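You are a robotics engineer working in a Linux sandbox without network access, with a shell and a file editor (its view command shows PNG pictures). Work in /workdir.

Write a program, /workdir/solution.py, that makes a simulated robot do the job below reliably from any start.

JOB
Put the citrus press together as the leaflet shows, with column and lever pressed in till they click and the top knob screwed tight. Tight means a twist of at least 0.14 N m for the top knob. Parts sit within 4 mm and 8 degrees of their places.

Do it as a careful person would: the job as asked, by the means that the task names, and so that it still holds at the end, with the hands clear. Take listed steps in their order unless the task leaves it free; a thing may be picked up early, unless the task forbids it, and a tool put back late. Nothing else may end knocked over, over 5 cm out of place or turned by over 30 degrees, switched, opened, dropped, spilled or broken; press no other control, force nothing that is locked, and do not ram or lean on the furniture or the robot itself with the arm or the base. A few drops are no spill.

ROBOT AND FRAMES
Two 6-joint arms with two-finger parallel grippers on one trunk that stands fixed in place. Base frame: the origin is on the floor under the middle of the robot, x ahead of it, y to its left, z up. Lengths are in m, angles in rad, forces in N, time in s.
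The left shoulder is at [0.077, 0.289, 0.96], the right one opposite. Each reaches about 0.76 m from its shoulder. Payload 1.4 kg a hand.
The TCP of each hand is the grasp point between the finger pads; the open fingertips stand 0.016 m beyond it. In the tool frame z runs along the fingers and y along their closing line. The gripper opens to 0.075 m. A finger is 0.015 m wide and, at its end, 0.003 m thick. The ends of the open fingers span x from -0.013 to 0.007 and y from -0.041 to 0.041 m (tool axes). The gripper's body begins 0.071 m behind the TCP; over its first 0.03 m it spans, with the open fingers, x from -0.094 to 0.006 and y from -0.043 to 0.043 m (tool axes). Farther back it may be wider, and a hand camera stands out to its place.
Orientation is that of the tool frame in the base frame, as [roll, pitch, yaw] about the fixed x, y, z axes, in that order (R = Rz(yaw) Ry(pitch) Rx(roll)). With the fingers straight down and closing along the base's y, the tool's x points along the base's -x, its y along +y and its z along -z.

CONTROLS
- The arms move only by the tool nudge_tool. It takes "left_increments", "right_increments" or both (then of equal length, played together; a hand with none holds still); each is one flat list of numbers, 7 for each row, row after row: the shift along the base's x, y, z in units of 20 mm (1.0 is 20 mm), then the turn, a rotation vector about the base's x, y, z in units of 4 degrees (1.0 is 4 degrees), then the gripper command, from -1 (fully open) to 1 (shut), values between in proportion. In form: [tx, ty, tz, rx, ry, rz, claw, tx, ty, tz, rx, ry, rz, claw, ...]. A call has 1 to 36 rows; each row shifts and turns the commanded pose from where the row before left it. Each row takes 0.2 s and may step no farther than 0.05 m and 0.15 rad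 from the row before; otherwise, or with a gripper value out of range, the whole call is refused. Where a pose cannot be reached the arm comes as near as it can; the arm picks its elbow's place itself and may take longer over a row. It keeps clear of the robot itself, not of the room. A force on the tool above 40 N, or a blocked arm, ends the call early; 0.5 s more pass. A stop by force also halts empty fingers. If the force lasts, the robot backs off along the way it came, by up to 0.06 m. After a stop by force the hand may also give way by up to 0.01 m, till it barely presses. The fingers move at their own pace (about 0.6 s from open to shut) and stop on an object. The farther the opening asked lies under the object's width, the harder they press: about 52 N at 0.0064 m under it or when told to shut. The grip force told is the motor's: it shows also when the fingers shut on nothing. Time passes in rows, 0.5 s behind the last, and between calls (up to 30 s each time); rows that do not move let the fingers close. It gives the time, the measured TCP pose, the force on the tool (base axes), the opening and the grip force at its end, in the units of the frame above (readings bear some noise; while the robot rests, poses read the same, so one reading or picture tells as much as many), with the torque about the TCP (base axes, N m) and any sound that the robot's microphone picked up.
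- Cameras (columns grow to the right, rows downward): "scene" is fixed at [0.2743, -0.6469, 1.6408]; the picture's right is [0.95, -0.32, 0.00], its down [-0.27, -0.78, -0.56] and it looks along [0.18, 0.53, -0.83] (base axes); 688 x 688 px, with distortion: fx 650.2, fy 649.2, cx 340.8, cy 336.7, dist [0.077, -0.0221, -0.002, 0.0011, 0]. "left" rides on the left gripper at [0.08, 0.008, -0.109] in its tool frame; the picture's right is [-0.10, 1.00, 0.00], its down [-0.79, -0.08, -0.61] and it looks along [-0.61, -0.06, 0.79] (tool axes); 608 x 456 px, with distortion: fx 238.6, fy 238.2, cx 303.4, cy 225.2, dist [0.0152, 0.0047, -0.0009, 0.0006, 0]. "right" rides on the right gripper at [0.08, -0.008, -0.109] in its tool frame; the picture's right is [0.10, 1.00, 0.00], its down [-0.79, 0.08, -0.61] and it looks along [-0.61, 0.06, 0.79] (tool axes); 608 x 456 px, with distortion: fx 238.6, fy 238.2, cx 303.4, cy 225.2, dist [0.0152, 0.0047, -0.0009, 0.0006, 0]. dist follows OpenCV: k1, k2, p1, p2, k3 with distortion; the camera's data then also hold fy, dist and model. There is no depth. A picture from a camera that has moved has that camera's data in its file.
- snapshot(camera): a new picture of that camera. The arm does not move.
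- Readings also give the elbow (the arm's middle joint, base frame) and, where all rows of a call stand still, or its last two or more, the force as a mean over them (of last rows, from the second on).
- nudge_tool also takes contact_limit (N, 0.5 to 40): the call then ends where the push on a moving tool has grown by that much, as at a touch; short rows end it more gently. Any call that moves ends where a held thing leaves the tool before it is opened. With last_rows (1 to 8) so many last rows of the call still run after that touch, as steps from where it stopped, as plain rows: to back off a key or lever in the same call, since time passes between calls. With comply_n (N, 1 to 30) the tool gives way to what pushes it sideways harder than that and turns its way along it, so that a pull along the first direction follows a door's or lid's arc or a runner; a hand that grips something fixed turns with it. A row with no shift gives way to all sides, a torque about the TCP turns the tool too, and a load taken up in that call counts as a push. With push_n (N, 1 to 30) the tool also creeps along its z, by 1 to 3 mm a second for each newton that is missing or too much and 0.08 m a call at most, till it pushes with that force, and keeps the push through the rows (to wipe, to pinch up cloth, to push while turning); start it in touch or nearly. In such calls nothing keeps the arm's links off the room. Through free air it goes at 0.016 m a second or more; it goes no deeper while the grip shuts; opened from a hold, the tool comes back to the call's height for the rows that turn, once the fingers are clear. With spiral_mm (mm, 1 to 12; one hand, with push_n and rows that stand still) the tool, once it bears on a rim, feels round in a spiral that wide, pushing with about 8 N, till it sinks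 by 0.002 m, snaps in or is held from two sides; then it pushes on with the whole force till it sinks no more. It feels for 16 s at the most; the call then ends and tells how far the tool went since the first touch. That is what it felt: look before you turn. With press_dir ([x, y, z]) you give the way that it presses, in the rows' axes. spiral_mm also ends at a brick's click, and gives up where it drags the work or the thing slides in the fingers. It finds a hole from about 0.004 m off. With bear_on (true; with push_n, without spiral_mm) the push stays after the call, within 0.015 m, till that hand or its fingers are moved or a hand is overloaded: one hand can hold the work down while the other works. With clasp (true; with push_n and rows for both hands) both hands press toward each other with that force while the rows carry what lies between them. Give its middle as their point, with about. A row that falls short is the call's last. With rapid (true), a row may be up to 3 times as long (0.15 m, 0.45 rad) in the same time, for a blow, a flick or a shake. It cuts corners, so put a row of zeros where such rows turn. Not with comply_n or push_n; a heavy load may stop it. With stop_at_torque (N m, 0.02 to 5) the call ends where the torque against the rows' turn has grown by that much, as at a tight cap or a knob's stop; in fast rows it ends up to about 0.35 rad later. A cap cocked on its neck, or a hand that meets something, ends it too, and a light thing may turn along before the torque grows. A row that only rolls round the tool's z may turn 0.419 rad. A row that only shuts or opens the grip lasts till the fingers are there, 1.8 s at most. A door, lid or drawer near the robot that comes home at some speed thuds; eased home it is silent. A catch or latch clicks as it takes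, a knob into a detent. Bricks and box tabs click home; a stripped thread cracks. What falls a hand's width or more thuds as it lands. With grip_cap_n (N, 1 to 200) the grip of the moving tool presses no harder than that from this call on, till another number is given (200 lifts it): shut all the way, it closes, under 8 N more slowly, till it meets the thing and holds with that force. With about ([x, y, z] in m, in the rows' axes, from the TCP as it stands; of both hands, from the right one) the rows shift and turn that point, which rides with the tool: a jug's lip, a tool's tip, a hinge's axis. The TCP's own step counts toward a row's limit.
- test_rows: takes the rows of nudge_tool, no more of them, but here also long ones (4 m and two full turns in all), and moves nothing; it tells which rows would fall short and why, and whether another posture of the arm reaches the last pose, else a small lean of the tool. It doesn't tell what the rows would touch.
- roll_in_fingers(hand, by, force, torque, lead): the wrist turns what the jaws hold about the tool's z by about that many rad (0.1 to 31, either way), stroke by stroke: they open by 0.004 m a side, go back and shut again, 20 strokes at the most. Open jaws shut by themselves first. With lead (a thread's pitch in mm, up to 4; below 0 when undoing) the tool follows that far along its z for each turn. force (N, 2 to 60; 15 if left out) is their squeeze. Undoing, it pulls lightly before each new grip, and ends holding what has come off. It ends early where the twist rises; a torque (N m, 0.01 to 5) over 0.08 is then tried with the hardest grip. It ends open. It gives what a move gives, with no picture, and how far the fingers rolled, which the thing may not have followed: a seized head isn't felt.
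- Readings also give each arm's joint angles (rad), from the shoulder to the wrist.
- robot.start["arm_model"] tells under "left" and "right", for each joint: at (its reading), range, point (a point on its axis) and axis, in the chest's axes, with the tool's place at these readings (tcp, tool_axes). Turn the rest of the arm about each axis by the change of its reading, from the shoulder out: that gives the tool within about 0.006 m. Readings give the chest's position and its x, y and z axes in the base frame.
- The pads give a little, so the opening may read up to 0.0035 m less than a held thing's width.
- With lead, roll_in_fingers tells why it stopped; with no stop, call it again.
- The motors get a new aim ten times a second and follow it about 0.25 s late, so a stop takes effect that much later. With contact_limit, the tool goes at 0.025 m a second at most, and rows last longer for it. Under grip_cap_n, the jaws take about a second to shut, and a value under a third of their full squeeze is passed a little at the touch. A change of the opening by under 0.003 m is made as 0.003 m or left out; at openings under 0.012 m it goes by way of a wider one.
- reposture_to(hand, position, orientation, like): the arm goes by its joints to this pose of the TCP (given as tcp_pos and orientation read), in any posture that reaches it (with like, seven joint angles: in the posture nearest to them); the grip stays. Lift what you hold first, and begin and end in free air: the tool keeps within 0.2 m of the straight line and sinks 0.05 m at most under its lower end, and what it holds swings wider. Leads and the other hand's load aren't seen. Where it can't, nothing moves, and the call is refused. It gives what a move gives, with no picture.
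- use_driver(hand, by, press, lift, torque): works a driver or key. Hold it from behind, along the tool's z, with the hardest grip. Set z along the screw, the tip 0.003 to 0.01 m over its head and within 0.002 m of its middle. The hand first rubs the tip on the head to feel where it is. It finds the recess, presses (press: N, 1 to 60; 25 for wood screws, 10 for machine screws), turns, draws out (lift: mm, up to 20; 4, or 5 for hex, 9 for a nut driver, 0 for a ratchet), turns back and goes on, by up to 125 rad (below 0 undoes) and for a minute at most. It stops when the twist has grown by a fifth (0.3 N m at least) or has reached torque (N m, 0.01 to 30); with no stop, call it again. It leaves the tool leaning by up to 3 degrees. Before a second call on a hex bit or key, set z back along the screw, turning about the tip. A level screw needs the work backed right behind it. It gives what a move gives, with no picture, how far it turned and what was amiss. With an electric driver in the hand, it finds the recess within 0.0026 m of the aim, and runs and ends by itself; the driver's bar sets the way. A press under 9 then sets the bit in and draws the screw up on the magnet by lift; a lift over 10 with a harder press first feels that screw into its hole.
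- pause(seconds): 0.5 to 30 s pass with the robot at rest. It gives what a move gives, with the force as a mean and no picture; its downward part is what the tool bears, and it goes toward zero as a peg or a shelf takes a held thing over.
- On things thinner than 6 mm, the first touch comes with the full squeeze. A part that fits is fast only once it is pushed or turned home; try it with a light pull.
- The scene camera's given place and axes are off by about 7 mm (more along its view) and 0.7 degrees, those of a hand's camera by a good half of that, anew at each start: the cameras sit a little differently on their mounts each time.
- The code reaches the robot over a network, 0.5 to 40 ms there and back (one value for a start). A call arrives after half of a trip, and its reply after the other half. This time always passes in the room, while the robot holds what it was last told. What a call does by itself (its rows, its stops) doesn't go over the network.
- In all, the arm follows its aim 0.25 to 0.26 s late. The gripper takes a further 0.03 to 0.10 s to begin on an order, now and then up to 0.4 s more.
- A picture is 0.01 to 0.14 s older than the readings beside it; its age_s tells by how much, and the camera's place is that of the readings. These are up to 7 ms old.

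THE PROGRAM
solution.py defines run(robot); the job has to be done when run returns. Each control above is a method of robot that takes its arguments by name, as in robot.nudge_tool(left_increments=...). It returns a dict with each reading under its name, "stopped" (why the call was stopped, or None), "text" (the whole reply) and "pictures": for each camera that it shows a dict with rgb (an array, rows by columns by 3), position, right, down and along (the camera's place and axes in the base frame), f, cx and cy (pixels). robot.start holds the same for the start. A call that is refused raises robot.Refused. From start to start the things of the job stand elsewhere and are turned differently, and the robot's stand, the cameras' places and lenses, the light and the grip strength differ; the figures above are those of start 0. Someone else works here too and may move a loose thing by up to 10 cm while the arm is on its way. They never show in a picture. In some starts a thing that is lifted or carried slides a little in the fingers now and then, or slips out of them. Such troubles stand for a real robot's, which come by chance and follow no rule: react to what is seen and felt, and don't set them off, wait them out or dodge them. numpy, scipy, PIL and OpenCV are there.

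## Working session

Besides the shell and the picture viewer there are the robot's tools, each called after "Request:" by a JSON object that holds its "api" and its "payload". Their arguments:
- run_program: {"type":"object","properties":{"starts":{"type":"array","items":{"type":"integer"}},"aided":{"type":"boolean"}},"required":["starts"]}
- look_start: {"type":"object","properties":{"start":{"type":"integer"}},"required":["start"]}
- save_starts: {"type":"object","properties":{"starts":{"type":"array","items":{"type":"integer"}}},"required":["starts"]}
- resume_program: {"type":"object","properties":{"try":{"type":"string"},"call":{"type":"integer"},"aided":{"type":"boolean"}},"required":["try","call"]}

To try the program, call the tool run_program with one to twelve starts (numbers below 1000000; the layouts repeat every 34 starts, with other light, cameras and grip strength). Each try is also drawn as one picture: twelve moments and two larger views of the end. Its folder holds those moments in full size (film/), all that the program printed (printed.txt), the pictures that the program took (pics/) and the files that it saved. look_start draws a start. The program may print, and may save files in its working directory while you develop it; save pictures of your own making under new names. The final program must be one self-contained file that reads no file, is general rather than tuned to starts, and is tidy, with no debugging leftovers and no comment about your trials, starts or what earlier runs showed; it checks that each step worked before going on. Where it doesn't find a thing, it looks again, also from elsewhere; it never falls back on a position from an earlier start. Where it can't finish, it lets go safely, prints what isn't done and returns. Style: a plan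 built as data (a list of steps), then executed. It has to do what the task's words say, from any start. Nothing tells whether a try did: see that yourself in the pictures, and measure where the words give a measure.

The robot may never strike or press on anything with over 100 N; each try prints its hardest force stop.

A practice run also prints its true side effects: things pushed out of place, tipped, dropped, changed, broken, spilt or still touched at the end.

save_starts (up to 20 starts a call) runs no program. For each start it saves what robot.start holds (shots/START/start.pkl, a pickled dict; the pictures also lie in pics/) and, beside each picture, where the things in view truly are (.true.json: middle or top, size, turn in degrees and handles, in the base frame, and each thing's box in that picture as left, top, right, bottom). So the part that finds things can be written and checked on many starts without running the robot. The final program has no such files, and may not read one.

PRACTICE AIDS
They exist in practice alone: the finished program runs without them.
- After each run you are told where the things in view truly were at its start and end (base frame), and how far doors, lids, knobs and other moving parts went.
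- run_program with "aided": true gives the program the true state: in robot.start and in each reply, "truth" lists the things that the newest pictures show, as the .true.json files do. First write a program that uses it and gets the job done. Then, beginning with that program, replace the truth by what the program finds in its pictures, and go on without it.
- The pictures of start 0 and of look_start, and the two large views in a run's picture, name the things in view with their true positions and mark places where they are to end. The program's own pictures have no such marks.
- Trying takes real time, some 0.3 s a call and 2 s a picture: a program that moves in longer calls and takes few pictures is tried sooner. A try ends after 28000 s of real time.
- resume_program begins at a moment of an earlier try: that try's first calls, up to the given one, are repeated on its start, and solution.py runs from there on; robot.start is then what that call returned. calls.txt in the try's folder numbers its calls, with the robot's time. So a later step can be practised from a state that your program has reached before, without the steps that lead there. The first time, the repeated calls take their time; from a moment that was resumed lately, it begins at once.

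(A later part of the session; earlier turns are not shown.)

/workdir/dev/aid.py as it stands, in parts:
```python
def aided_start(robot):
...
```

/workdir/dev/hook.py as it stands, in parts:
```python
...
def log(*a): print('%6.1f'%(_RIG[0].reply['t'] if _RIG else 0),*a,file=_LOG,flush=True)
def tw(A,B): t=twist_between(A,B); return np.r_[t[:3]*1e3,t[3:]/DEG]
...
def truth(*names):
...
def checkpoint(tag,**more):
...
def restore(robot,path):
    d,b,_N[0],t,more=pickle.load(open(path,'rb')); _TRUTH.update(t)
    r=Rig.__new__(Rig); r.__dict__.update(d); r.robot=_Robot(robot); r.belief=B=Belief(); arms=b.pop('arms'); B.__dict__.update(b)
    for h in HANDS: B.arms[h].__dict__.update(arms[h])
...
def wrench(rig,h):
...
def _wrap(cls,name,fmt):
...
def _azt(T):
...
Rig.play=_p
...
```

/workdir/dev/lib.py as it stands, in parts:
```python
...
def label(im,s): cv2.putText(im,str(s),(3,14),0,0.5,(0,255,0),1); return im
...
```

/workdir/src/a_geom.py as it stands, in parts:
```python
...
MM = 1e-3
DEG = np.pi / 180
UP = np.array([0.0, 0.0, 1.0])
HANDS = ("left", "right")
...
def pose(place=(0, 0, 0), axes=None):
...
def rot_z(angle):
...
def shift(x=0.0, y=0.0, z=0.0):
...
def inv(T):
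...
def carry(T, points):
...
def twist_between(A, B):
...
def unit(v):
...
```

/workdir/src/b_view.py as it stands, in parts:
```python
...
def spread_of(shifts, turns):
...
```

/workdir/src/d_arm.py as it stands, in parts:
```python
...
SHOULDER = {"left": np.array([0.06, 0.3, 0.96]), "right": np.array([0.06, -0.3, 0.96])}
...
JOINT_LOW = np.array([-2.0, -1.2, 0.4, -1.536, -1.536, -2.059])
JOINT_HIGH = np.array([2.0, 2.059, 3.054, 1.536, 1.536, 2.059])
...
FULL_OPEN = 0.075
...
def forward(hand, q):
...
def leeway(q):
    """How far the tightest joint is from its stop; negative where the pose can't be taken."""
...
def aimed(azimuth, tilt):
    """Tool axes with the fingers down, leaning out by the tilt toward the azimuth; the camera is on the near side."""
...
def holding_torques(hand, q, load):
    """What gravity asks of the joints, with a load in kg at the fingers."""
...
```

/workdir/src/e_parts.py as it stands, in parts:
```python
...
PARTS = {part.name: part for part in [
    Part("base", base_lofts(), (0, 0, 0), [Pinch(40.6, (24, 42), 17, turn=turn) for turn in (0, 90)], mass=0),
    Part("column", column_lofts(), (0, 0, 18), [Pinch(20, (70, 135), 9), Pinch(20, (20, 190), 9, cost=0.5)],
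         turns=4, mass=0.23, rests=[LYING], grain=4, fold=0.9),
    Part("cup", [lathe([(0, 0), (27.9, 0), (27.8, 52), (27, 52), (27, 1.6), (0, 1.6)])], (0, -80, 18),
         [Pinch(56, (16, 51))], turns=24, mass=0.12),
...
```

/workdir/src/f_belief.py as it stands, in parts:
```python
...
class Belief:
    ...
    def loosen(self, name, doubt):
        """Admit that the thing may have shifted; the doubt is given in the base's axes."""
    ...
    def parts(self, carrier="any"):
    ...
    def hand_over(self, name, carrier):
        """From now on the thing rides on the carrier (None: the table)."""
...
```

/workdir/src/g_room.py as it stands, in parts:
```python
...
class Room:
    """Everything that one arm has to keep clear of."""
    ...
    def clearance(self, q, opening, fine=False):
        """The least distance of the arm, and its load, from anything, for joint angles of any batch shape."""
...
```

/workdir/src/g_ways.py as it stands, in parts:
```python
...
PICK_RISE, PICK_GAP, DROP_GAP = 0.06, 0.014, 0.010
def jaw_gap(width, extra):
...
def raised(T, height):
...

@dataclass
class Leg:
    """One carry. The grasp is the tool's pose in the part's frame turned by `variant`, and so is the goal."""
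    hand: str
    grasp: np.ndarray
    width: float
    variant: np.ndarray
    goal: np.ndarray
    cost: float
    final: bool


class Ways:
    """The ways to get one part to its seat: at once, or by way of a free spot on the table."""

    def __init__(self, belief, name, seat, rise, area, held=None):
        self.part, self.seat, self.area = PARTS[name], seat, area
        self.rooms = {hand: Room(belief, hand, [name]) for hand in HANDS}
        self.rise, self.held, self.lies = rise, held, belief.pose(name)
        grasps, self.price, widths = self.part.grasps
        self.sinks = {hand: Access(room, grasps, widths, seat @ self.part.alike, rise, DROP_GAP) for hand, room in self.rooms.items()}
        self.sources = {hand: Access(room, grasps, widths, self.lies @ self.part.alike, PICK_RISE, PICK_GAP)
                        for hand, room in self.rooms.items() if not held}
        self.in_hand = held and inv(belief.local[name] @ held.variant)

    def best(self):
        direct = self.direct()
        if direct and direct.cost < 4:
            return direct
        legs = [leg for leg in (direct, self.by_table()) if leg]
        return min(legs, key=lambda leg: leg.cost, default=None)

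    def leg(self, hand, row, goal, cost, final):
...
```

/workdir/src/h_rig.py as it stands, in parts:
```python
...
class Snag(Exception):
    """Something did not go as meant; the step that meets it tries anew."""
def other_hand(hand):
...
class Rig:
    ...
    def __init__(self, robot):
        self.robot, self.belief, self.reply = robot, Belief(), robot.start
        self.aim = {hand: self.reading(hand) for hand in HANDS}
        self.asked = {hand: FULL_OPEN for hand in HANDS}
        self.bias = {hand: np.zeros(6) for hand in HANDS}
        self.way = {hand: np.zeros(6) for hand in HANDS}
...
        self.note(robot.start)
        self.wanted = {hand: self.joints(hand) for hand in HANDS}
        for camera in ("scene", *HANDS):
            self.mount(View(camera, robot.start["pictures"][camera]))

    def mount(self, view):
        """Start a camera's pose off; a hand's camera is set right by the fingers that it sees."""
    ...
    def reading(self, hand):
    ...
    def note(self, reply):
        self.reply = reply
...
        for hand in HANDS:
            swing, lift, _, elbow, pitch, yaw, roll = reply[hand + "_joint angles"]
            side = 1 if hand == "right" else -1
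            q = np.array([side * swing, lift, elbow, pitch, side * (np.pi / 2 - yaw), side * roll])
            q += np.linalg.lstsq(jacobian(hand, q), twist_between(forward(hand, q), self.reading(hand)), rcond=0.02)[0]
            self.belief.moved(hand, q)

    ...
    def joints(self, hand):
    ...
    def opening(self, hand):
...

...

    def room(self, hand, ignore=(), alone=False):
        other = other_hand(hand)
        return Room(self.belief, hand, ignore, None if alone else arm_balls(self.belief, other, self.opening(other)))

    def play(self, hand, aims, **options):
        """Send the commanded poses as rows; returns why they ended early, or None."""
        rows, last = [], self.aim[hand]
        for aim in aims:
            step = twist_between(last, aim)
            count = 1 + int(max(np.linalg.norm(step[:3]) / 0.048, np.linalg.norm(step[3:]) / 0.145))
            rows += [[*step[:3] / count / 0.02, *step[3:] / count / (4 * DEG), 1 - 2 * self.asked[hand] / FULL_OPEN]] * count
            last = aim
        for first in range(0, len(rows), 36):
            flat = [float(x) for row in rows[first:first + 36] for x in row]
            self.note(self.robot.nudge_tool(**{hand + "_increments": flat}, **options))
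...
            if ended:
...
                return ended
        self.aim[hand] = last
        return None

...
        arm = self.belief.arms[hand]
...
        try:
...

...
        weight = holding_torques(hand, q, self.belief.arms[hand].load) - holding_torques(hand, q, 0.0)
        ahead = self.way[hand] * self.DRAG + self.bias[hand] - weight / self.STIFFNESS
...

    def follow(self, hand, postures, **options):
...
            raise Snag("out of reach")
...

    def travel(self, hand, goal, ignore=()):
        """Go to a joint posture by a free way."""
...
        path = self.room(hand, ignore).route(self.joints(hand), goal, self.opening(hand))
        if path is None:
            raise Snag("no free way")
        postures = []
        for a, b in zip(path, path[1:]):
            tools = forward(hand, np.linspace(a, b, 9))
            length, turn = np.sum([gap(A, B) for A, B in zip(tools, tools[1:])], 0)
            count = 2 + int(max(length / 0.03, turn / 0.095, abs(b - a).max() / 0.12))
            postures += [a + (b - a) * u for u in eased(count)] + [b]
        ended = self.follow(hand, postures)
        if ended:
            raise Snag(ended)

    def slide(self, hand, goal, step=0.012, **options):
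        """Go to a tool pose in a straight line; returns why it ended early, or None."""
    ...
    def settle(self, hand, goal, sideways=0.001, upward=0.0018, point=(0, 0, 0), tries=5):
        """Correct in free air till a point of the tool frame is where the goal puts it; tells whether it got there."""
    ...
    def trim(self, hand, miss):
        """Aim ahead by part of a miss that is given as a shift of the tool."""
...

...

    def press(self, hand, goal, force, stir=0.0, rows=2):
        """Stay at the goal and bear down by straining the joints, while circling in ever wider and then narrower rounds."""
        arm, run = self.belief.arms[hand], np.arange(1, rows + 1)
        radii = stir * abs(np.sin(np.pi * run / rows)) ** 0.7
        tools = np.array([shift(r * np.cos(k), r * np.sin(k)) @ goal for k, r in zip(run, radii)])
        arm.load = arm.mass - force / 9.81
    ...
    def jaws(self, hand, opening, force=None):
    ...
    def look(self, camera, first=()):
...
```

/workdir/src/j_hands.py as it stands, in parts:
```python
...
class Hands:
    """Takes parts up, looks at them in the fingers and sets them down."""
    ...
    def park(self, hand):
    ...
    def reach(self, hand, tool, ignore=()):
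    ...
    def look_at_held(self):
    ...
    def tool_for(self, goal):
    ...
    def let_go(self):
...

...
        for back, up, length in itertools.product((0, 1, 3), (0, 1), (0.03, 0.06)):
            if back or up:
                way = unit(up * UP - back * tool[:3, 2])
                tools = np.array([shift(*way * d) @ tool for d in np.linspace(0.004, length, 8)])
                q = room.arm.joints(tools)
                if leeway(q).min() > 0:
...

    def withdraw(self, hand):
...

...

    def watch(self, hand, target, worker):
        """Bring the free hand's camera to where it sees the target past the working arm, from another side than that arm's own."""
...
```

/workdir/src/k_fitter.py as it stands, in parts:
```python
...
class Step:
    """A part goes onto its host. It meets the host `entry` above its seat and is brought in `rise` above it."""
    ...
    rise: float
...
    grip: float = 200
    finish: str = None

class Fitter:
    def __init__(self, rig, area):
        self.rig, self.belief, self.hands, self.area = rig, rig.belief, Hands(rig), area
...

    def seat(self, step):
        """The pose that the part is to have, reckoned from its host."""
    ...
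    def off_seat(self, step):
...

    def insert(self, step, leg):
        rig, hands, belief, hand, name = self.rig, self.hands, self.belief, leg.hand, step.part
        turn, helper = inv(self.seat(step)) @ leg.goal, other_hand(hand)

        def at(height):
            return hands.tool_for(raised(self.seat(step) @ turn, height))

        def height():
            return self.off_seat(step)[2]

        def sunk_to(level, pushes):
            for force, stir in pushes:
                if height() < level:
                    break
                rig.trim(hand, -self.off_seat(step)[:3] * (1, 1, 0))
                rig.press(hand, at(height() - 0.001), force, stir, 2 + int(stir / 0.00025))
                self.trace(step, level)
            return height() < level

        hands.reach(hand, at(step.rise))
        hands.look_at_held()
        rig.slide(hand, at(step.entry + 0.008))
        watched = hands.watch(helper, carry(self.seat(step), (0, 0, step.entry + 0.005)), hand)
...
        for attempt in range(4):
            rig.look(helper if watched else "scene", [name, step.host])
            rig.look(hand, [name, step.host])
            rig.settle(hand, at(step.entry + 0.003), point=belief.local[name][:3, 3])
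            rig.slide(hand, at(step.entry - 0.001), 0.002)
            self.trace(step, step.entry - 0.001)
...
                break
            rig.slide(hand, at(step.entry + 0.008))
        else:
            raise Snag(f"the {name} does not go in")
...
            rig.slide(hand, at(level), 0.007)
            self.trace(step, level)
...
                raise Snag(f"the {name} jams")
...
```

```bash
cd /workdir; dev/lg 025 | cut -c1-150
```

```text
 783.5 before [-32.8 -24.1 32.4 -18.9 117. -74.2] [4.7 8.2 5.8 7.4 2.4 2.6]
 784.3 0.7999999999999545 [-1.1 -0.8 -0.7 0. 0.2 -0.1]
 793.4 after [-1.4 -0.8 -0.5 -3. 1. 0.2] [4.2 8.6 8. 5.8 2.4 3.3]
 794.1 0.7000000000000455 [-0.1 0.2 -4.3 0.2 0.4 -0. ]
 803.0 after [-0.4 -3.9 2.4 -1.6 0.9 0.2] [4.5 9.1 6. 6.7 4.7 2.3]
 808.5 settle True [-0.1 -0.1 -0.1 0.1 0. 0.2] bias [-0.2 -2.2 -1.4 2.3 1.8 -0.3] calls 3
 809.5 CHECKPOINT pre 537
 811.4 0 None op 33.4 gf 57.7 moved [ 0.1 0.1 -0.1 0.1 0.1 0.1] Mz -0.02 lag 0.02 F [-1.1 0.5 -0.3]
 811.4 TRUTH knob [0.486, -0.028, 0.974] 117.0 0 [0.962, 0.986] {}
 812.3 1 None op 33.4 gf 58.0 moved [ 1.3 1.7 -0.3 -0.1 -0.3 -0.3] Mz 0.23 lag 0.42 F [-1.1 0.8 -1.1]
 813.2 2 None op 33.4 gf 58.4 moved [ 1.5 1.5 -0.3 -0. -0.2 -1. ] Mz 0.23 lag 0.92 F [-0.6 -0.7 0.1]
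 814.1 3 None op 33.4 gf 57.7 moved [ 1.6 1.4 -0.3 0.1 -0. -2. ] Mz 0.26 lag 1.21 F [-0.7 -0.5 -0.2]
 815.0 4 None op 33.4 gf 57.9 moved [ 1.4 1.2 -0.3 0.1 -0. -3.9] Mz 0.24 lag 0.77 F [-0.5 -0.3 -0.4]
 816.0 5 None op 33.4 gf 57.5 moved [ 1.1 1.2 -0.2 0.1 -0.2 -5. ] Mz 0.22 lag 0.67 F [ 1.3 -2.1 1.4]
 816.9 6 None op 33.4 gf 58.4 moved [ 1.4 1.3 -0.3 0. -0. -5.6] Mz 0.58 lag 1.04 F [ 0. -2.3 0.1]
 816.9 TRUTH knob [0.486, -0.028, 0.974] 112.0 0 [0.962, 0.986] {}
 817.8 7 None op 33.4 gf 57.7 moved [ 1.5 1.3 -0.3 -0.2 0. -6.4] Mz 0.58 lag 1.23 F [ 0.7 -3.2 0.3]
 818.7 8 None op 33.4 gf 57.9 moved [ 1.4 1.2 -0.5 -0.4 -0.1 -7.5] Mz 0.61 lag 1.12 F [ 1.2 -2.8 -0.2]
 819.6 9 None op 33.1 gf 58.1 moved [ 1.7 1. -0.6 -0.6 -0. -8.7] Mz 0.65 lag 1.07 F [ 1.4 -3.8 0.3]
 820.6 10 None op 33.4 gf 58.0 moved [ 2.1 0.5 -0.7 -0.7 0.2 -9.7] Mz 0.84 lag 1.23 F [-0.5 -3.5 -0.2]
 821.5 11 None op 33.4 gf 58.4 moved [ 2.1 0.3 -0.7 -1. 0.1 -10.6] Mz 0.91 lag 1.30 F [ 1.1 -3.4 -0.4]
 822.4 12 None op 33.4 gf 58.0 moved [ 2.3 0. -0.7 -1.2 0.3 -11.6] Mz 0.88 lag 1.32 F [ 0.9 -4.8 0.6]
 822.4 TRUTH knob [0.486, -0.028, 0.974] 112.0 0 [0.962, 0.986] {}
 823.3 13 None op 33.6 gf 58.1 moved [ 2.5 -0.4 -1. -1.1 0.3 -12.8] Mz 0.85 lag 1.42 F [-1.8 -1.2 -0.7]
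 824.2 14 None op 33.6 gf 58.0 moved [ 2.7 -0.6 -0.7 -1.1 0.3 -14.1] Mz 0.86 lag 1.36 F [ 2.2 -4.2 -0.2]
 825.2 15 None op 33.6 gf 57.8 moved [ 2.8 -1.3 -0.6 -1.1 0.1 -15.8] Mz 0.74 lag 1.11 F [ 1.2 -5.1 0. ]
 826.1 16 None op 33.6 gf 58.2 moved [ 2.9 -1.5 -0.7 -1.2 0.1 -17.1] Mz 0.77 lag 1.05 F [ 2.1 -4.4 0.2]
 827.0 17 None op 33.6 gf 57.8 moved [ 3.2 -1.8 -0.3 -1.2 0. -18.5] Mz 0.73 lag 0.97 F [ 3.1 -6.1 0.5]
 827.9 18 None op 33.6 gf 58.6 moved [ 3.3 -2.1 -0.7 -1.1 0. -19.8] Mz 0.73 lag 0.95 F [-0.8 -1.7 -0.4]
 827.9 TRUTH knob [0.486, -0.028, 0.974] 112.0 0 [0.962, 0.987] {}
 828.9 19 None op 33.6 gf 57.8 moved [ 3.4 -2. -0.3 -1.3 -0.1 -20.9] Mz 0.82 lag 0.96 F [ 2.3 -5.2 0.3]
 829.8 20 None op 33.6 gf 58.3 moved [ 3.3 -2.1 -0.3 -1.2 -0. -21.9] Mz 0.78 lag 1.11 F [ 3.5 -5.5 -0.2]
 830.7 21 None op 33.6 gf 57.5 moved [ 2.5 -2.3 -0.4 -1. -0.2 -23.6] Mz 0.63 lag 0.99 F [ 1.6 -4.1 0. ]
 831.6 22 None op 33.6 gf 58.3 moved [ 2. -2.5 -0.5 -0.6 -0.3 -25.1] Mz 0.49 lag 1.00 F [ 1.3 -1.8 0. ]
 832.6 23 None op 33.6 gf 58.1 moved [ 2. -2.4 -0.6 -0.5 -0.3 -26.8] Mz 0.43 lag 0.81 F [-0.1 -2.2 -1. ]
 833.5 24 None op 33.6 gf 57.9 moved [ 1.5 -2.4 -0.5 -0.2 0. -27.8] Mz 0.37 lag 0.86 F [ 0.8 -2.6 0.2]
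 833.5 TRUTH knob [0.486, -0.028, 0.974] 112.0 0 [0.962, 0.986] {}
 834.4 25 None op 33.4 gf 57.5 moved [ 0.8 -2.5 -0.7 -0.4 -0. -29.3] Mz 0.42 lag 0.82 F [-0.2 -2.7 0.1]
 835.4 26 None op 33.4 gf 58.3 moved [ 0.5 -2.5 -0.5 -0.5 0.1 -30.3] Mz 0.47 lag 0.98 F [ 2.3 -3.3 0. ]
 836.3 27 None op 33.1 gf 58.0 moved [ 0.2 -2.4 -0.6 -0.5 0.2 -31.9] Mz 0.41 lag 0.80 F [ 0.5 -3.5 -0.1]
 837.2 28 None op 33.1 gf 58.1 moved [ 0.1 -2.5 -0.8 -0.5 0.3 -32.7] Mz 0.52 lag 1.08 F [-0.6 -2.5 0. ]
 838.1 29 None op 33.1 gf 58.0 moved [ -0. -2.4 -0.8 -0.6 0.4 -33.7] Mz 0.56 lag 1.23 F [-2. -2.3 0.7]
 839.0 30 None op 33.1 gf 57.7 moved [ -0.2 -2.6 -0.9 -0.5 0.5 -35.1] Mz 0.60 lag 1.09 F [-2.1 -0.7 -0.3]
 839.0 TRUTH knob [0.486, -0.028, 0.974] 112.0 0 [0.962, 0.986] {}
 840.0 31 None op 33.1 gf 58.3 moved [ -0.2 -2.6 -0.8 -0.5 0.6 -36.2] Mz 0.54 lag 1.16 F [-1.6 -2.7 0.6]
 840.9 32 None op 33.1 gf 57.4 moved [ -0.1 -3.1 -1.2 -0.6 0.7 -37.3] Mz 0.48 lag 1.19 F [-4.1 0.8 0.1]
 841.8 33 None op 33.1 gf 58.0 moved [ -0.1 -3.3 -0.8 -0.5 0.7 -38.6] Mz 0.61 lag 1.23 F [-0.4 -2.5 -0.2]
 842.7 34 None op 33.1 gf 58.2 moved [ 0.1 -3.5 -0.8 -0.6 0.7 -39.5] Mz 0.84 lag 1.43 F [-0.7 -3.7 0.3]
 843.7 35 None op 33.1 gf 57.5 moved [ 0.1 -3.7 -0.9 -0.5 0.9 -40.7] Mz 0.88 lag 1.28 F [-0.5 -3.7 -0.3]
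 844.6 TRUTH knob [0.486, -0.028, 0.974] 112.0 0 [0.962, 0.986] {}
```

```bash
cd /workdir
python - <<'E'
p='src/h_rig.py'; s=open(p).read()
old=s[s.index('    def play(self'):s.index('    def travel(self')]
new='''    def play(self, hand, aims, **options):
        """Send the commanded poses as rows; returns why they ended early, or None."""
        rows, last = [], self.aim[hand]
        for aim in aims:
            step = twist_between(last, aim)
            count = 1 + int(max(np.linalg.norm(step[:3]) / 0.048, np.linalg.norm(step[3:]) / 0.145))
            rows += [[*step[:3] / count / 0.02, *step[3:] / count / (4 * DEG), 1 - 2 * self.asked[hand] / FULL_OPEN]] * count
            last = aim
        for first in range(0, len(rows), 36):
            flat = [float(x) for row in rows[first:first + 36] for x in row]
            self.note(self.robot.nudge_tool(**{hand + "_increments": flat}, **options))
            ended = self.reply["stopped"] or next((str(value) for key, value in self.reply.items() if "out of reach" in key), None)
            if ended:
                self.anchor(hand)
                return ended
        self.aim[hand] = last
        return None

    def anchor(self, hand):
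        """Rows count from the commanded pose, which an early end leaves unknown: name it anew, right where the arm is."""
        arm = self.belief.arms[hand]
        arm.load, self.way[hand], self.bias[hand], self.wanted[hand] = arm.mass, np.zeros(6), np.zeros(6), arm.q
        aim = self.aim_for(hand, arm.q)
        try:
            self.note(self.robot.reposture_to(hand=hand, position=aim[:3, 3].tolist(), like=list(self.reply[hand + "_joint angles"]),
                                              orientation=Rotation.from_matrix(aim[:3, :3]).as_euler("xyz").tolist()))
            self.adrift[hand] = bool(self.reply["stopped"])
        except self.robot.Refused:
            self.adrift[hand] = True
        self.aim[hand] = self.reading(hand) if self.adrift[hand] else aim

    def aim_for(self, hand, q):
        """The pose to command for a posture: ahead of each joint's friction and of the load's sag."""
        weight = holding_torques(hand, q, self.belief.arms[hand].load) - holding_torques(hand, q, 0.0)
        ahead = self.way[hand] * self.DRAG + self.bias[hand] - weight / self.STIFFNESS
        return forward(hand, np.clip(q + ahead, JOINT_LOW - [0, 0, 0.12, 0, 0, 0], JOINT_HIGH))

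    def follow(self, hand, postures, **options):
        """Go through joint postures; returns why that ended early, or None."""
        if leeway(np.array(postures)).min() < -0.12:
            raise Snag("out of reach")
        aims, last = [], self.joints(hand)
        for q in postures:
            self.way[hand] = np.clip(self.way[hand] + (q - last) / 0.002, -1, 1)
            aims.append(self.aim_for(hand, q))
            self.wanted[hand] = last = q
        return self.play(hand, aims, **options)

'''
s=s.replace(old,new)
s=s.replace('''        self.sounds = []
''','''        self.adrift = {hand: False for hand in HANDS}
        self.clicks = 0
''')
s=s.replace('''        self.sounds += [str(value) for key, value in reply.items() if "sound" in key or "heard" in key]
''','''        self.clicks += any(word in str(reply.get("heard")) for word in ("snap", "click"))
''')
s=s.replace('''        """Go to a joint posture by a free way."""
''','''        """Go to a joint posture by a free way."""
        if self.adrift[hand]:
            self.anchor(hand)
''')
s=s.replace('''    def room(self, hand''','''    def twisting(self, hand):
        """The torque on the tool about the upright."""
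        return self.reply[hand + "_moment"][2]

    def room(self, hand''')
open(p,'w').write(s)
p='src/a_geom.py'; s=open(p).read(); s=s.replace('import re\n',''); open(p,'w').write(s)

p='src/g_ways.py'; s=open(p).read()
s+='''

@dataclass
class Sweep:
    """A grasp of an upright round part, and the headings between which the hand can swing it."""
    hand: str
    grasp: np.ndarray
    width: float
    first: float
    last: float

    def tool(self, place, angle):
        return pose(place) @ rot_z(angle) @ self.grasp


def widest_sweep(belief, name):
    """The best way to turn a part clockwise about its upright, stroke by stroke; None if there is none."""
    pace, options = 7.5 * DEG, []
    headings = np.array([pose(belief.pose(name)[:3, 3]) @ rot_z(k * pace) for k in range(48)])
    for hand in HANDS:
        room = Room(belief, hand, [name])
        for grasp, price, width in zip(*PARTS[name].grasps):
            q = room.arm.joints(headings @ grasp)
            able = (leeway(q) > 0.13) & (abs(q[:, 4]) < 1.15) & (grasp[2, 2] < -0.1)
            if price < 1.5 and able.sum() > 2:
                able[able] = room.clearance(q[able], jaw_gap(width, PICK_GAP)) > 0.006
                runs = ndimage.label(np.r_[able, able])[0]
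                run = np.flatnonzero(runs == np.bincount(runs[runs > 0], minlength=2).argmax())[:40]
                if able.sum() > 2 and len(run) > 2:
                    options.append((np.log(len(run)) - 0.5 * price, Sweep(hand, grasp, width, run[-1] * pace, run[0] * pace)))
    return max(options, key=lambda option: option[0], default=(0, None))[1]
'''
open(p,'w').write(s)

p='src/k_fitter.py'; s=open(p).read()
s=s[:s.index('    def insert(self')]+'''    def insert(self, step, leg):
        rig, hands, belief, hand, name = self.rig, self.hands, self.belief, leg.hand, step.part
        turn, helper = inv(self.seat(step)) @ leg.goal, other_hand(hand)

        def at(height):
            return hands.tool_for(raised(self.seat(step) @ turn, height))

        def height():
            return self.off_seat(step)[2]

        def sunk_to(level, pushes):
            for force, stir in pushes:
                if height() < level:
                    break
                rig.trim(hand, -self.off_seat(step)[:3] * (1, 1, 0))
                rig.press(hand, at(height() - 0.001), force, stir, 2 + int(stir / 0.00025))
                self.trace(step, level)
            return height() < level

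        hands.reach(hand, at(step.rise))
        hands.look_at_held()
        rig.slide(hand, at(step.entry + 0.008))
        watched = hands.watch(helper, carry(self.seat(step), (0, 0, step.entry + 0.005)), hand)
        self.clicks_before = rig.clicks
        for attempt in range(4):
            rig.look(helper if watched else "scene", [name, step.host])
            rig.look(hand, [name, step.host])
            rig.settle(hand, at(step.entry + 0.003), point=belief.local[name][:3, 3])
            rig.slide(hand, at(step.entry - 0.001), 0.002)
            self.trace(step, step.entry - 0.001)
            if sunk_to(max(step.entry - 0.006, step.rest + 0.002), FEELING):
                break
            rig.slide(hand, at(step.entry + 0.008))
        else:
            raise Snag(f"the {name} does not go in")
        for level in np.arange(step.rest, height() - 0.002, 0.025)[::-1]:
            rig.slide(hand, at(level), 0.007)
            self.trace(step, level)
            if not sunk_to(level + 0.008, UNJAMMING):
                raise Snag(f"the {name} jams")
        rig.press(hand, at(step.rest), 4)
        self.trace(step, 0)
        if step.finish == "screw":
            self.start_thread(hand, at(step.rest))
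        elif step.finish == "click":
            self.bear_down(hand, at(0), 0.18)
        hands.let_go()
        hands.withdraw(hand)
        belief.loosen(name, spread_of((1, 1, 3), (1, 1, 1)))
        rig.look(hand, [name])
        if watched:
            rig.look(helper, [name])
        self.trace(step, 0)
        belief.hand_over(name, step.host)

    def trace(self, step, level):
        pass

    def clicked(self):
        return self.rig.clicks > self.clicks_before

    def bear_down(self, hand, goal, strain):
        """Press down harder and harder without leaving the place, till a click is heard or a joint is strained that far."""
        rig, force = self.rig, 3
        most = min(40, strain / rig.strain(hand, rig.joints(hand)))
        while force + 3 < most and not self.clicked():
            force += 3
            if rig.press(hand, goal, force):
                return
        for share in (0.6, 0.3, 0):
            rig.press(hand, goal, share * force)

    def press_home(self, step):
        """Pinch the top of a part that stands loose in its socket, and press it in."""
        rig, hands, belief, name = self.rig, self.hands, self.belief, step.part
        top, options = carry(belief.pose(name), (0, 0, 0.207)), []
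        for hand in HANDS:
            room = rig.room(hand, alone=True)
            for tilt, turn in itertools.product(np.arange(10, 80, 5) * DEG, np.arange(-90, 91, 15) * DEG):
                axes = aimed(np.arctan2(*(top - SHOULDER[hand])[1::-1]) + turn, tilt)
                tool = pose(top + (0, 0, 0.004) - axes @ (0.003, 0, 0.012), axes)
                q = room.arm.joints(np.array([tool, raised(tool, 0.03)]))
                if leeway(q).min() > 0.25 and room.clearance(q[1], 0.022) > 0.01:
                    options.append((rig.strain(hand, q[0]) + 0.001 * abs(turn), hand, inv(belief.pose(name)) @ tool))
        _, hand, grasp = min(options, key=lambda option: option[0])
        hands.park(other_hand(hand))
        rig.jaws(hand, 0.022, 200)
        hands.reach(hand, raised(belief.pose(name) @ grasp, 0.03))
        rig.look(hand, [name])
        rig.slide(hand, belief.pose(name) @ grasp)
        rig.settle(hand, belief.pose(name) @ grasp, 0.001, tries=4)
        rig.jaws(hand, 0.0)
        self.bear_down(hand, rig.tool(hand), 0.24)
        rig.jaws(hand, 0.022)
        hands.withdraw(hand)
        rig.look(hand, [name])

    def start_thread(self, hand, tool):
        """Turn the held knob onto its thread as far as the arm can."""
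        rig, name = self.rig, self.hands.name
        axis, room = pose(self.belief.pose(name)[:3, 3]), rig.room(hand, [name])
        q = room.arm.joints(np.array([axis @ rot_z(-k * 6 * DEG) @ inv(axis) @ tool for k in range(1, 9)]))
        able = leeway(q) > 0.15
        able[able] = room.clearance(q[able], rig.opening(hand) + PICK_GAP) > 0.008
        if able[0]:
            rig.follow(hand, q[np.cumprod(able) > 0])

    def screw(self, step):
        """Run the knob down with a light grip that slips when it is home, then twist it tight with a firm one."""
        rig, hands, belief, name = self.rig, self.hands, self.belief, step.part
        sweep = widest_sweep(belief, name)
        if sweep is None:
            raise Snag(f"no way to turn the {name}")
        hand, span, wide = sweep.hand, sweep.first - sweep.last, jaw_gap(sweep.width, PICK_GAP)
        middle = sweep.first - span / 2

        def at(angle):
            return sweep.tool(belief.pose(name)[:3, 3], angle)

        def swing(start, end):
            angles = np.linspace(start, end, 2 + int(abs(end - start) / 0.125))[1:]
            ended = rig.follow(hand, belief.arms[hand].joints(np.array([at(angle) for angle in angles])))
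            if ended:
                raise Snag(ended)

        def height():
            belief.loosen(name, spread_of((0.1, 0.1, 1.5), 0.1))
            rig.look(hand, [name])
            return self.off_seat(step)[2]

        def twisted_tight():
            start = middle + min(span / 2, 25 * DEG)
            swing(middle, start)
            swing(start, start - 3 * DEG)
            idle = max(rig.twisting(hand), 0.05)
            rig.jaws(hand, 0.0, 40)
            for angle in start - np.arange(4 * DEG, min(span, 42 * DEG), 1.2 * DEG):
                swing(angle, angle)
                if rig.twisting(hand) > idle + TIGHT:
                    break
            tight = rig.twisting(hand) > idle + TIGHT
            rig.jaws(hand, wide, 200)
            swing(angle, middle)
            return tight

        hands.park(other_hand(hand))
        rig.jaws(hand, wide, 200)
        hands.enter(hand, at(middle), [name])
        for _ in range(14):
            rig.settle(hand, at(middle), 0.0015, 0.002, tries=2)
            to_go = height() / PITCH * 2 * np.pi
            if to_go < 4 and twisted_tight():
                return hands.withdraw(hand)
            swing(middle, sweep.first)
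            strokes = int(np.clip(to_go / span + 1, 1, 9 / span + 1))
            for stroke in range(strokes):
                rig.jaws(hand, 0.0, 12)
                swing(sweep.first, sweep.last)
                rig.jaws(hand, wide, 200)
                swing(sweep.last, middle if stroke == strokes - 1 else sweep.first)
        raise Snag(f"the {name} does not get tight")


PITCH, TIGHT = 1.25 * MM, 0.28
FEELING = [(2, 0), (3, 0), (3, 0.001), (3, 0.0015), (4, 0.002), (4, 0.0035), (6, 0.002)]
UNJAMMING = [(5, 0), (7, 0.002), (10, 0.003)]

PLAN = [
    Step("column", "base", 0.027, 0.045, rest=0.001, finish="click"),
    Step("cup", "base", 0.003, 0.03, grip=20),
    Step("spacer", "column", 0.177, 0.2),
    Step("ring arm", "column", 0.137, 0.16),
    Step("funnel", "ring arm", 0.022, 0.045, grip=30),
    Step("strainer", "funnel", 0.012, 0.04, grip=25),
    Step("spring", "column", 0.11, 0.133, grip=20),
    Step("head", "column", 0.062, 0.085),
    Step("buffer", "column", 0.017, 0.04, grip=20),
    Step("knob", "column", 0.012, 0.025, rest=0.008, finish="screw"),
    Step("lever", "head", 0.0206, 0.035, rest=0.001, finish="click"),
]
'''
s=s.replace('''    grip: float = 200
''','''    rest: float = 0.0
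    grip: float = 200
''').replace("Hands(rig), area\n","Hands(rig), area\n        self.clicks_before = 0\n")
open(p,'w').write(s)

p='src/h_rig.py'; s=open(p).read()
s=s.replace('''    def press(self, hand''','''    def strain(self, hand, q):
        """How far the most strained joint gives for each newton that the tool presses down with."""
        return (abs(holding_torques(hand, q, 1 / 9.81) - holding_torques(hand, q, 0.0)) / self.STIFFNESS).max(-1)

    def press(self, hand''')
open(p,'w').write(s)

p='src/j_hands.py'; s=open(p).read()
old=s[s.index('    def withdraw(self'):s.index('    def watch(self')]
new='''    def way_out(self, hand, tool):
        """The tool pose at the end of the freest straight way out of this one, for the open fingers."""
        room, options = self.rig.room(hand), [(-1.0, tool)]
        for back, up, length in itertools.product((0, 1, 3), (0, 1), (0.03, 0.06)):
            if back or up:
                way = unit(up * UP - back * tool[:3, 2])
                tools = np.array([shift(*way * d) @ tool for d in np.linspace(0.004, length, 8)])
                q = room.arm.joints(tools)
                if leeway(q).min() > 0:
                    clear = np.minimum(room.clearance(q, self.rig.opening(hand), True), 0.02)
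                    options.append((4 * min(clear.min(), 0.004) + clear[-1] + 0.3 * clear.mean() + 0.01 * length, tools[-1]))
        return max(options, key=lambda option: option[0])[1]

    def withdraw(self, hand):
        self.rig.slide(hand, self.way_out(hand, self.rig.tool(hand)), 0.015)

    def enter(self, hand, tool, names):
        """Bring the open fingers round the first of the named parts, and look on the way."""
        local = inv(self.belief.pose(names[0])) @ tool
        self.reach(hand, self.way_out(hand, tool))
        self.rig.look(hand, names)
        self.rig.slide(hand, self.belief.pose(names[0]) @ local)

'''
s=s.replace(old,new)
open(p,'w').write(s)
p='dev/hook.py'; s=open(p).read()
s=s.replace("_RIG[:]=[r]; return r,more","r.__dict__.setdefault('adrift',{h:False for h in HANDS}); r.__dict__.setdefault('clicks',0); _RIG[:]=[r]; return r,more")
s+='''_wrap(Fitter,'bear_down',lambda s,r,h,goal,st:f'clicked {s.clicked()} most {st/s.rig.strain(h,s.rig.joints(h)):.0f} off {tw(goal,s.rig.tool(h))}')
_ws=widest_sweep
def widest_sweep(*a):
    t=time.process_time(); r=_ws(*a); log('sweep',r and (r.hand,_azt(r.grasp),r.grasp[:3,3]*1e3,round(r.first/DEG),round(r.last/DEG)),'cpu %.1f'%(time.process_time()-t)); return r
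'''
open(p,'w').write(s)
E
cat > dev/e8.py <<'E'
def run(robot):
    if robot.start['t']>1:
        f=open('/workdir/dev/cp').read().split(); rig,more=restore(robot,f'/workdir/runs/{f[0]}/cp_{f[1]}.pkl'); B=rig.belief; area=more['area']; done=more.get('done',2)
    else:
        rig=aided_start(robot); B=rig.belief; done=0
        area=cv2.convexHull(np.vstack([carry(B.pose(n),PARTS[n].hull)[:,:2] for n in B.parts()]).astype(np.float32))[:,0]
    F=Fitter(rig,area)
    for k,step in list(enumerate(PLAN))[done:]:
        log('=====',step.part); F.mount(step)
        if step.part=='column' and not F.clicked(): F.press_home(step)
        if step.finish=='screw': F.screw(step)
        truth(step.part); checkpoint(step.part,area=area,done=k+1)
    for h in HANDS: F.hands.park(h)
E
echo "021_start3 320" > dev/cp; python dev/build.py hook aid e8
```

```text
1932 lines
```

Request:
{"api": "resume_program", "payload": {"try": "021_start3", "call": 320, "aided": true}}

```text
start 3: the program crashed; ended at 444 s after 0 calls; force stops 0; side effects: none; picture: runs/026_start3/film.png
truly, at the start (base frame, m): press base middle [0.432, -0.039, 0.762], turned -79.0 degrees; juice cup middle [0.432, -0.217, 0.766], turned 128.0 degrees; square spacer middle [0.46, 0.1, 0.76], turned -71.0 degrees; ring arm middle [0.384, 0.249, 0.753], turned 176.0 degrees; juice funnel middle [0.257, -0.044, 0.761], turned 10.0 degrees; strainer cone middle [0.542, -0.185, 0.76], turned 159.0 degrees; return spring middle [0.619, 0.085, 0.764], turned 47.0 degrees; press head middle [0.413, -0.349, 0.762], turned 12.0 degrees; rubber buffer middle [0.537, 0.166, 0.748], turned -112.0 degrees; square column middle [0.272, 0.222, 0.75], turned 104.0 degrees; top knob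 middle [0.249, -0.24, 0.752], turned 52.0 degrees; press lever middle [0.539, -0.325, 0.751], turned -166.0 degrees
truly, at the end (base frame, m): press base middle [0.432, -0.039, 0.762], turned -78.0 degrees; juice cup middle [0.408, -0.043, 0.784], turned 131.0 degrees; square spacer middle [0.486, -0.029, 0.805], turned -78.0 degrees; ring arm middle [0.436, -0.039, 0.837], turned -78.0 degrees; juice funnel middle [0.406, -0.046, 0.837], turned -20.0 degrees; strainer cone middle [0.407, -0.045, 0.866], turned 163.0 degrees; return spring middle [0.486, -0.029, 0.876], turned -13.0 degrees; press head middle [0.442, -0.046, 0.922], turned -78.0 degrees; rubber buffer middle [0.486, -0.029, 0.953], turned -168.0 degrees; square column middle [0.486, -0.028, 0.866], turned -78.0 degrees; top knob middle [0.249, -0.24, 0.752], turned 52.0 degrees; press lever middle [0.539, -0.325, 0.751], turned -166.0 degrees; press leaflet middle [0.769, -0.062, 0.873], turned -90.0 degrees
Traceback (most recent call last):
  File "solution.py", line 1922, in run
    f=open('/workdir/dev/cp').read().split(); rig,more=restore(robot,f'/workdir/runs/{f[0]}/cp_{f[1]}.pkl'); B=rig.belief; area=more['area']; done=more.get('done',2)
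                                                       ~~~~~~~^^^^^^^^^^^^^^^^^^^^^^^^^^^^^^^^^^^^^^^^^^^^^
  File "solution.py", line 1870, in restore
    r.note(robot.start); r.__dict__.setdefault('wanted',{h:r.joints(h) for h in HANDS}); r.__dict__.setdefault('adrift',{h:False for h in HANDS}); r.__dict__.setdefault('clicks',0); _RIG[:]=[r]; return r,more
    ~~~~~~^^^^^^^^^^^^^
  File "solution.py", line 1275, in note
    self.clicks += any(word in str(reply.get("heard")) for word in ("snap", "click"))
    ^^^^^^^^^^^
AttributeError: 'Rig' object has no attribute 'clicks'
```

```bash
cd /workdir; dev/lg 026 | cut -c1-150
```

```text
(no output)
```

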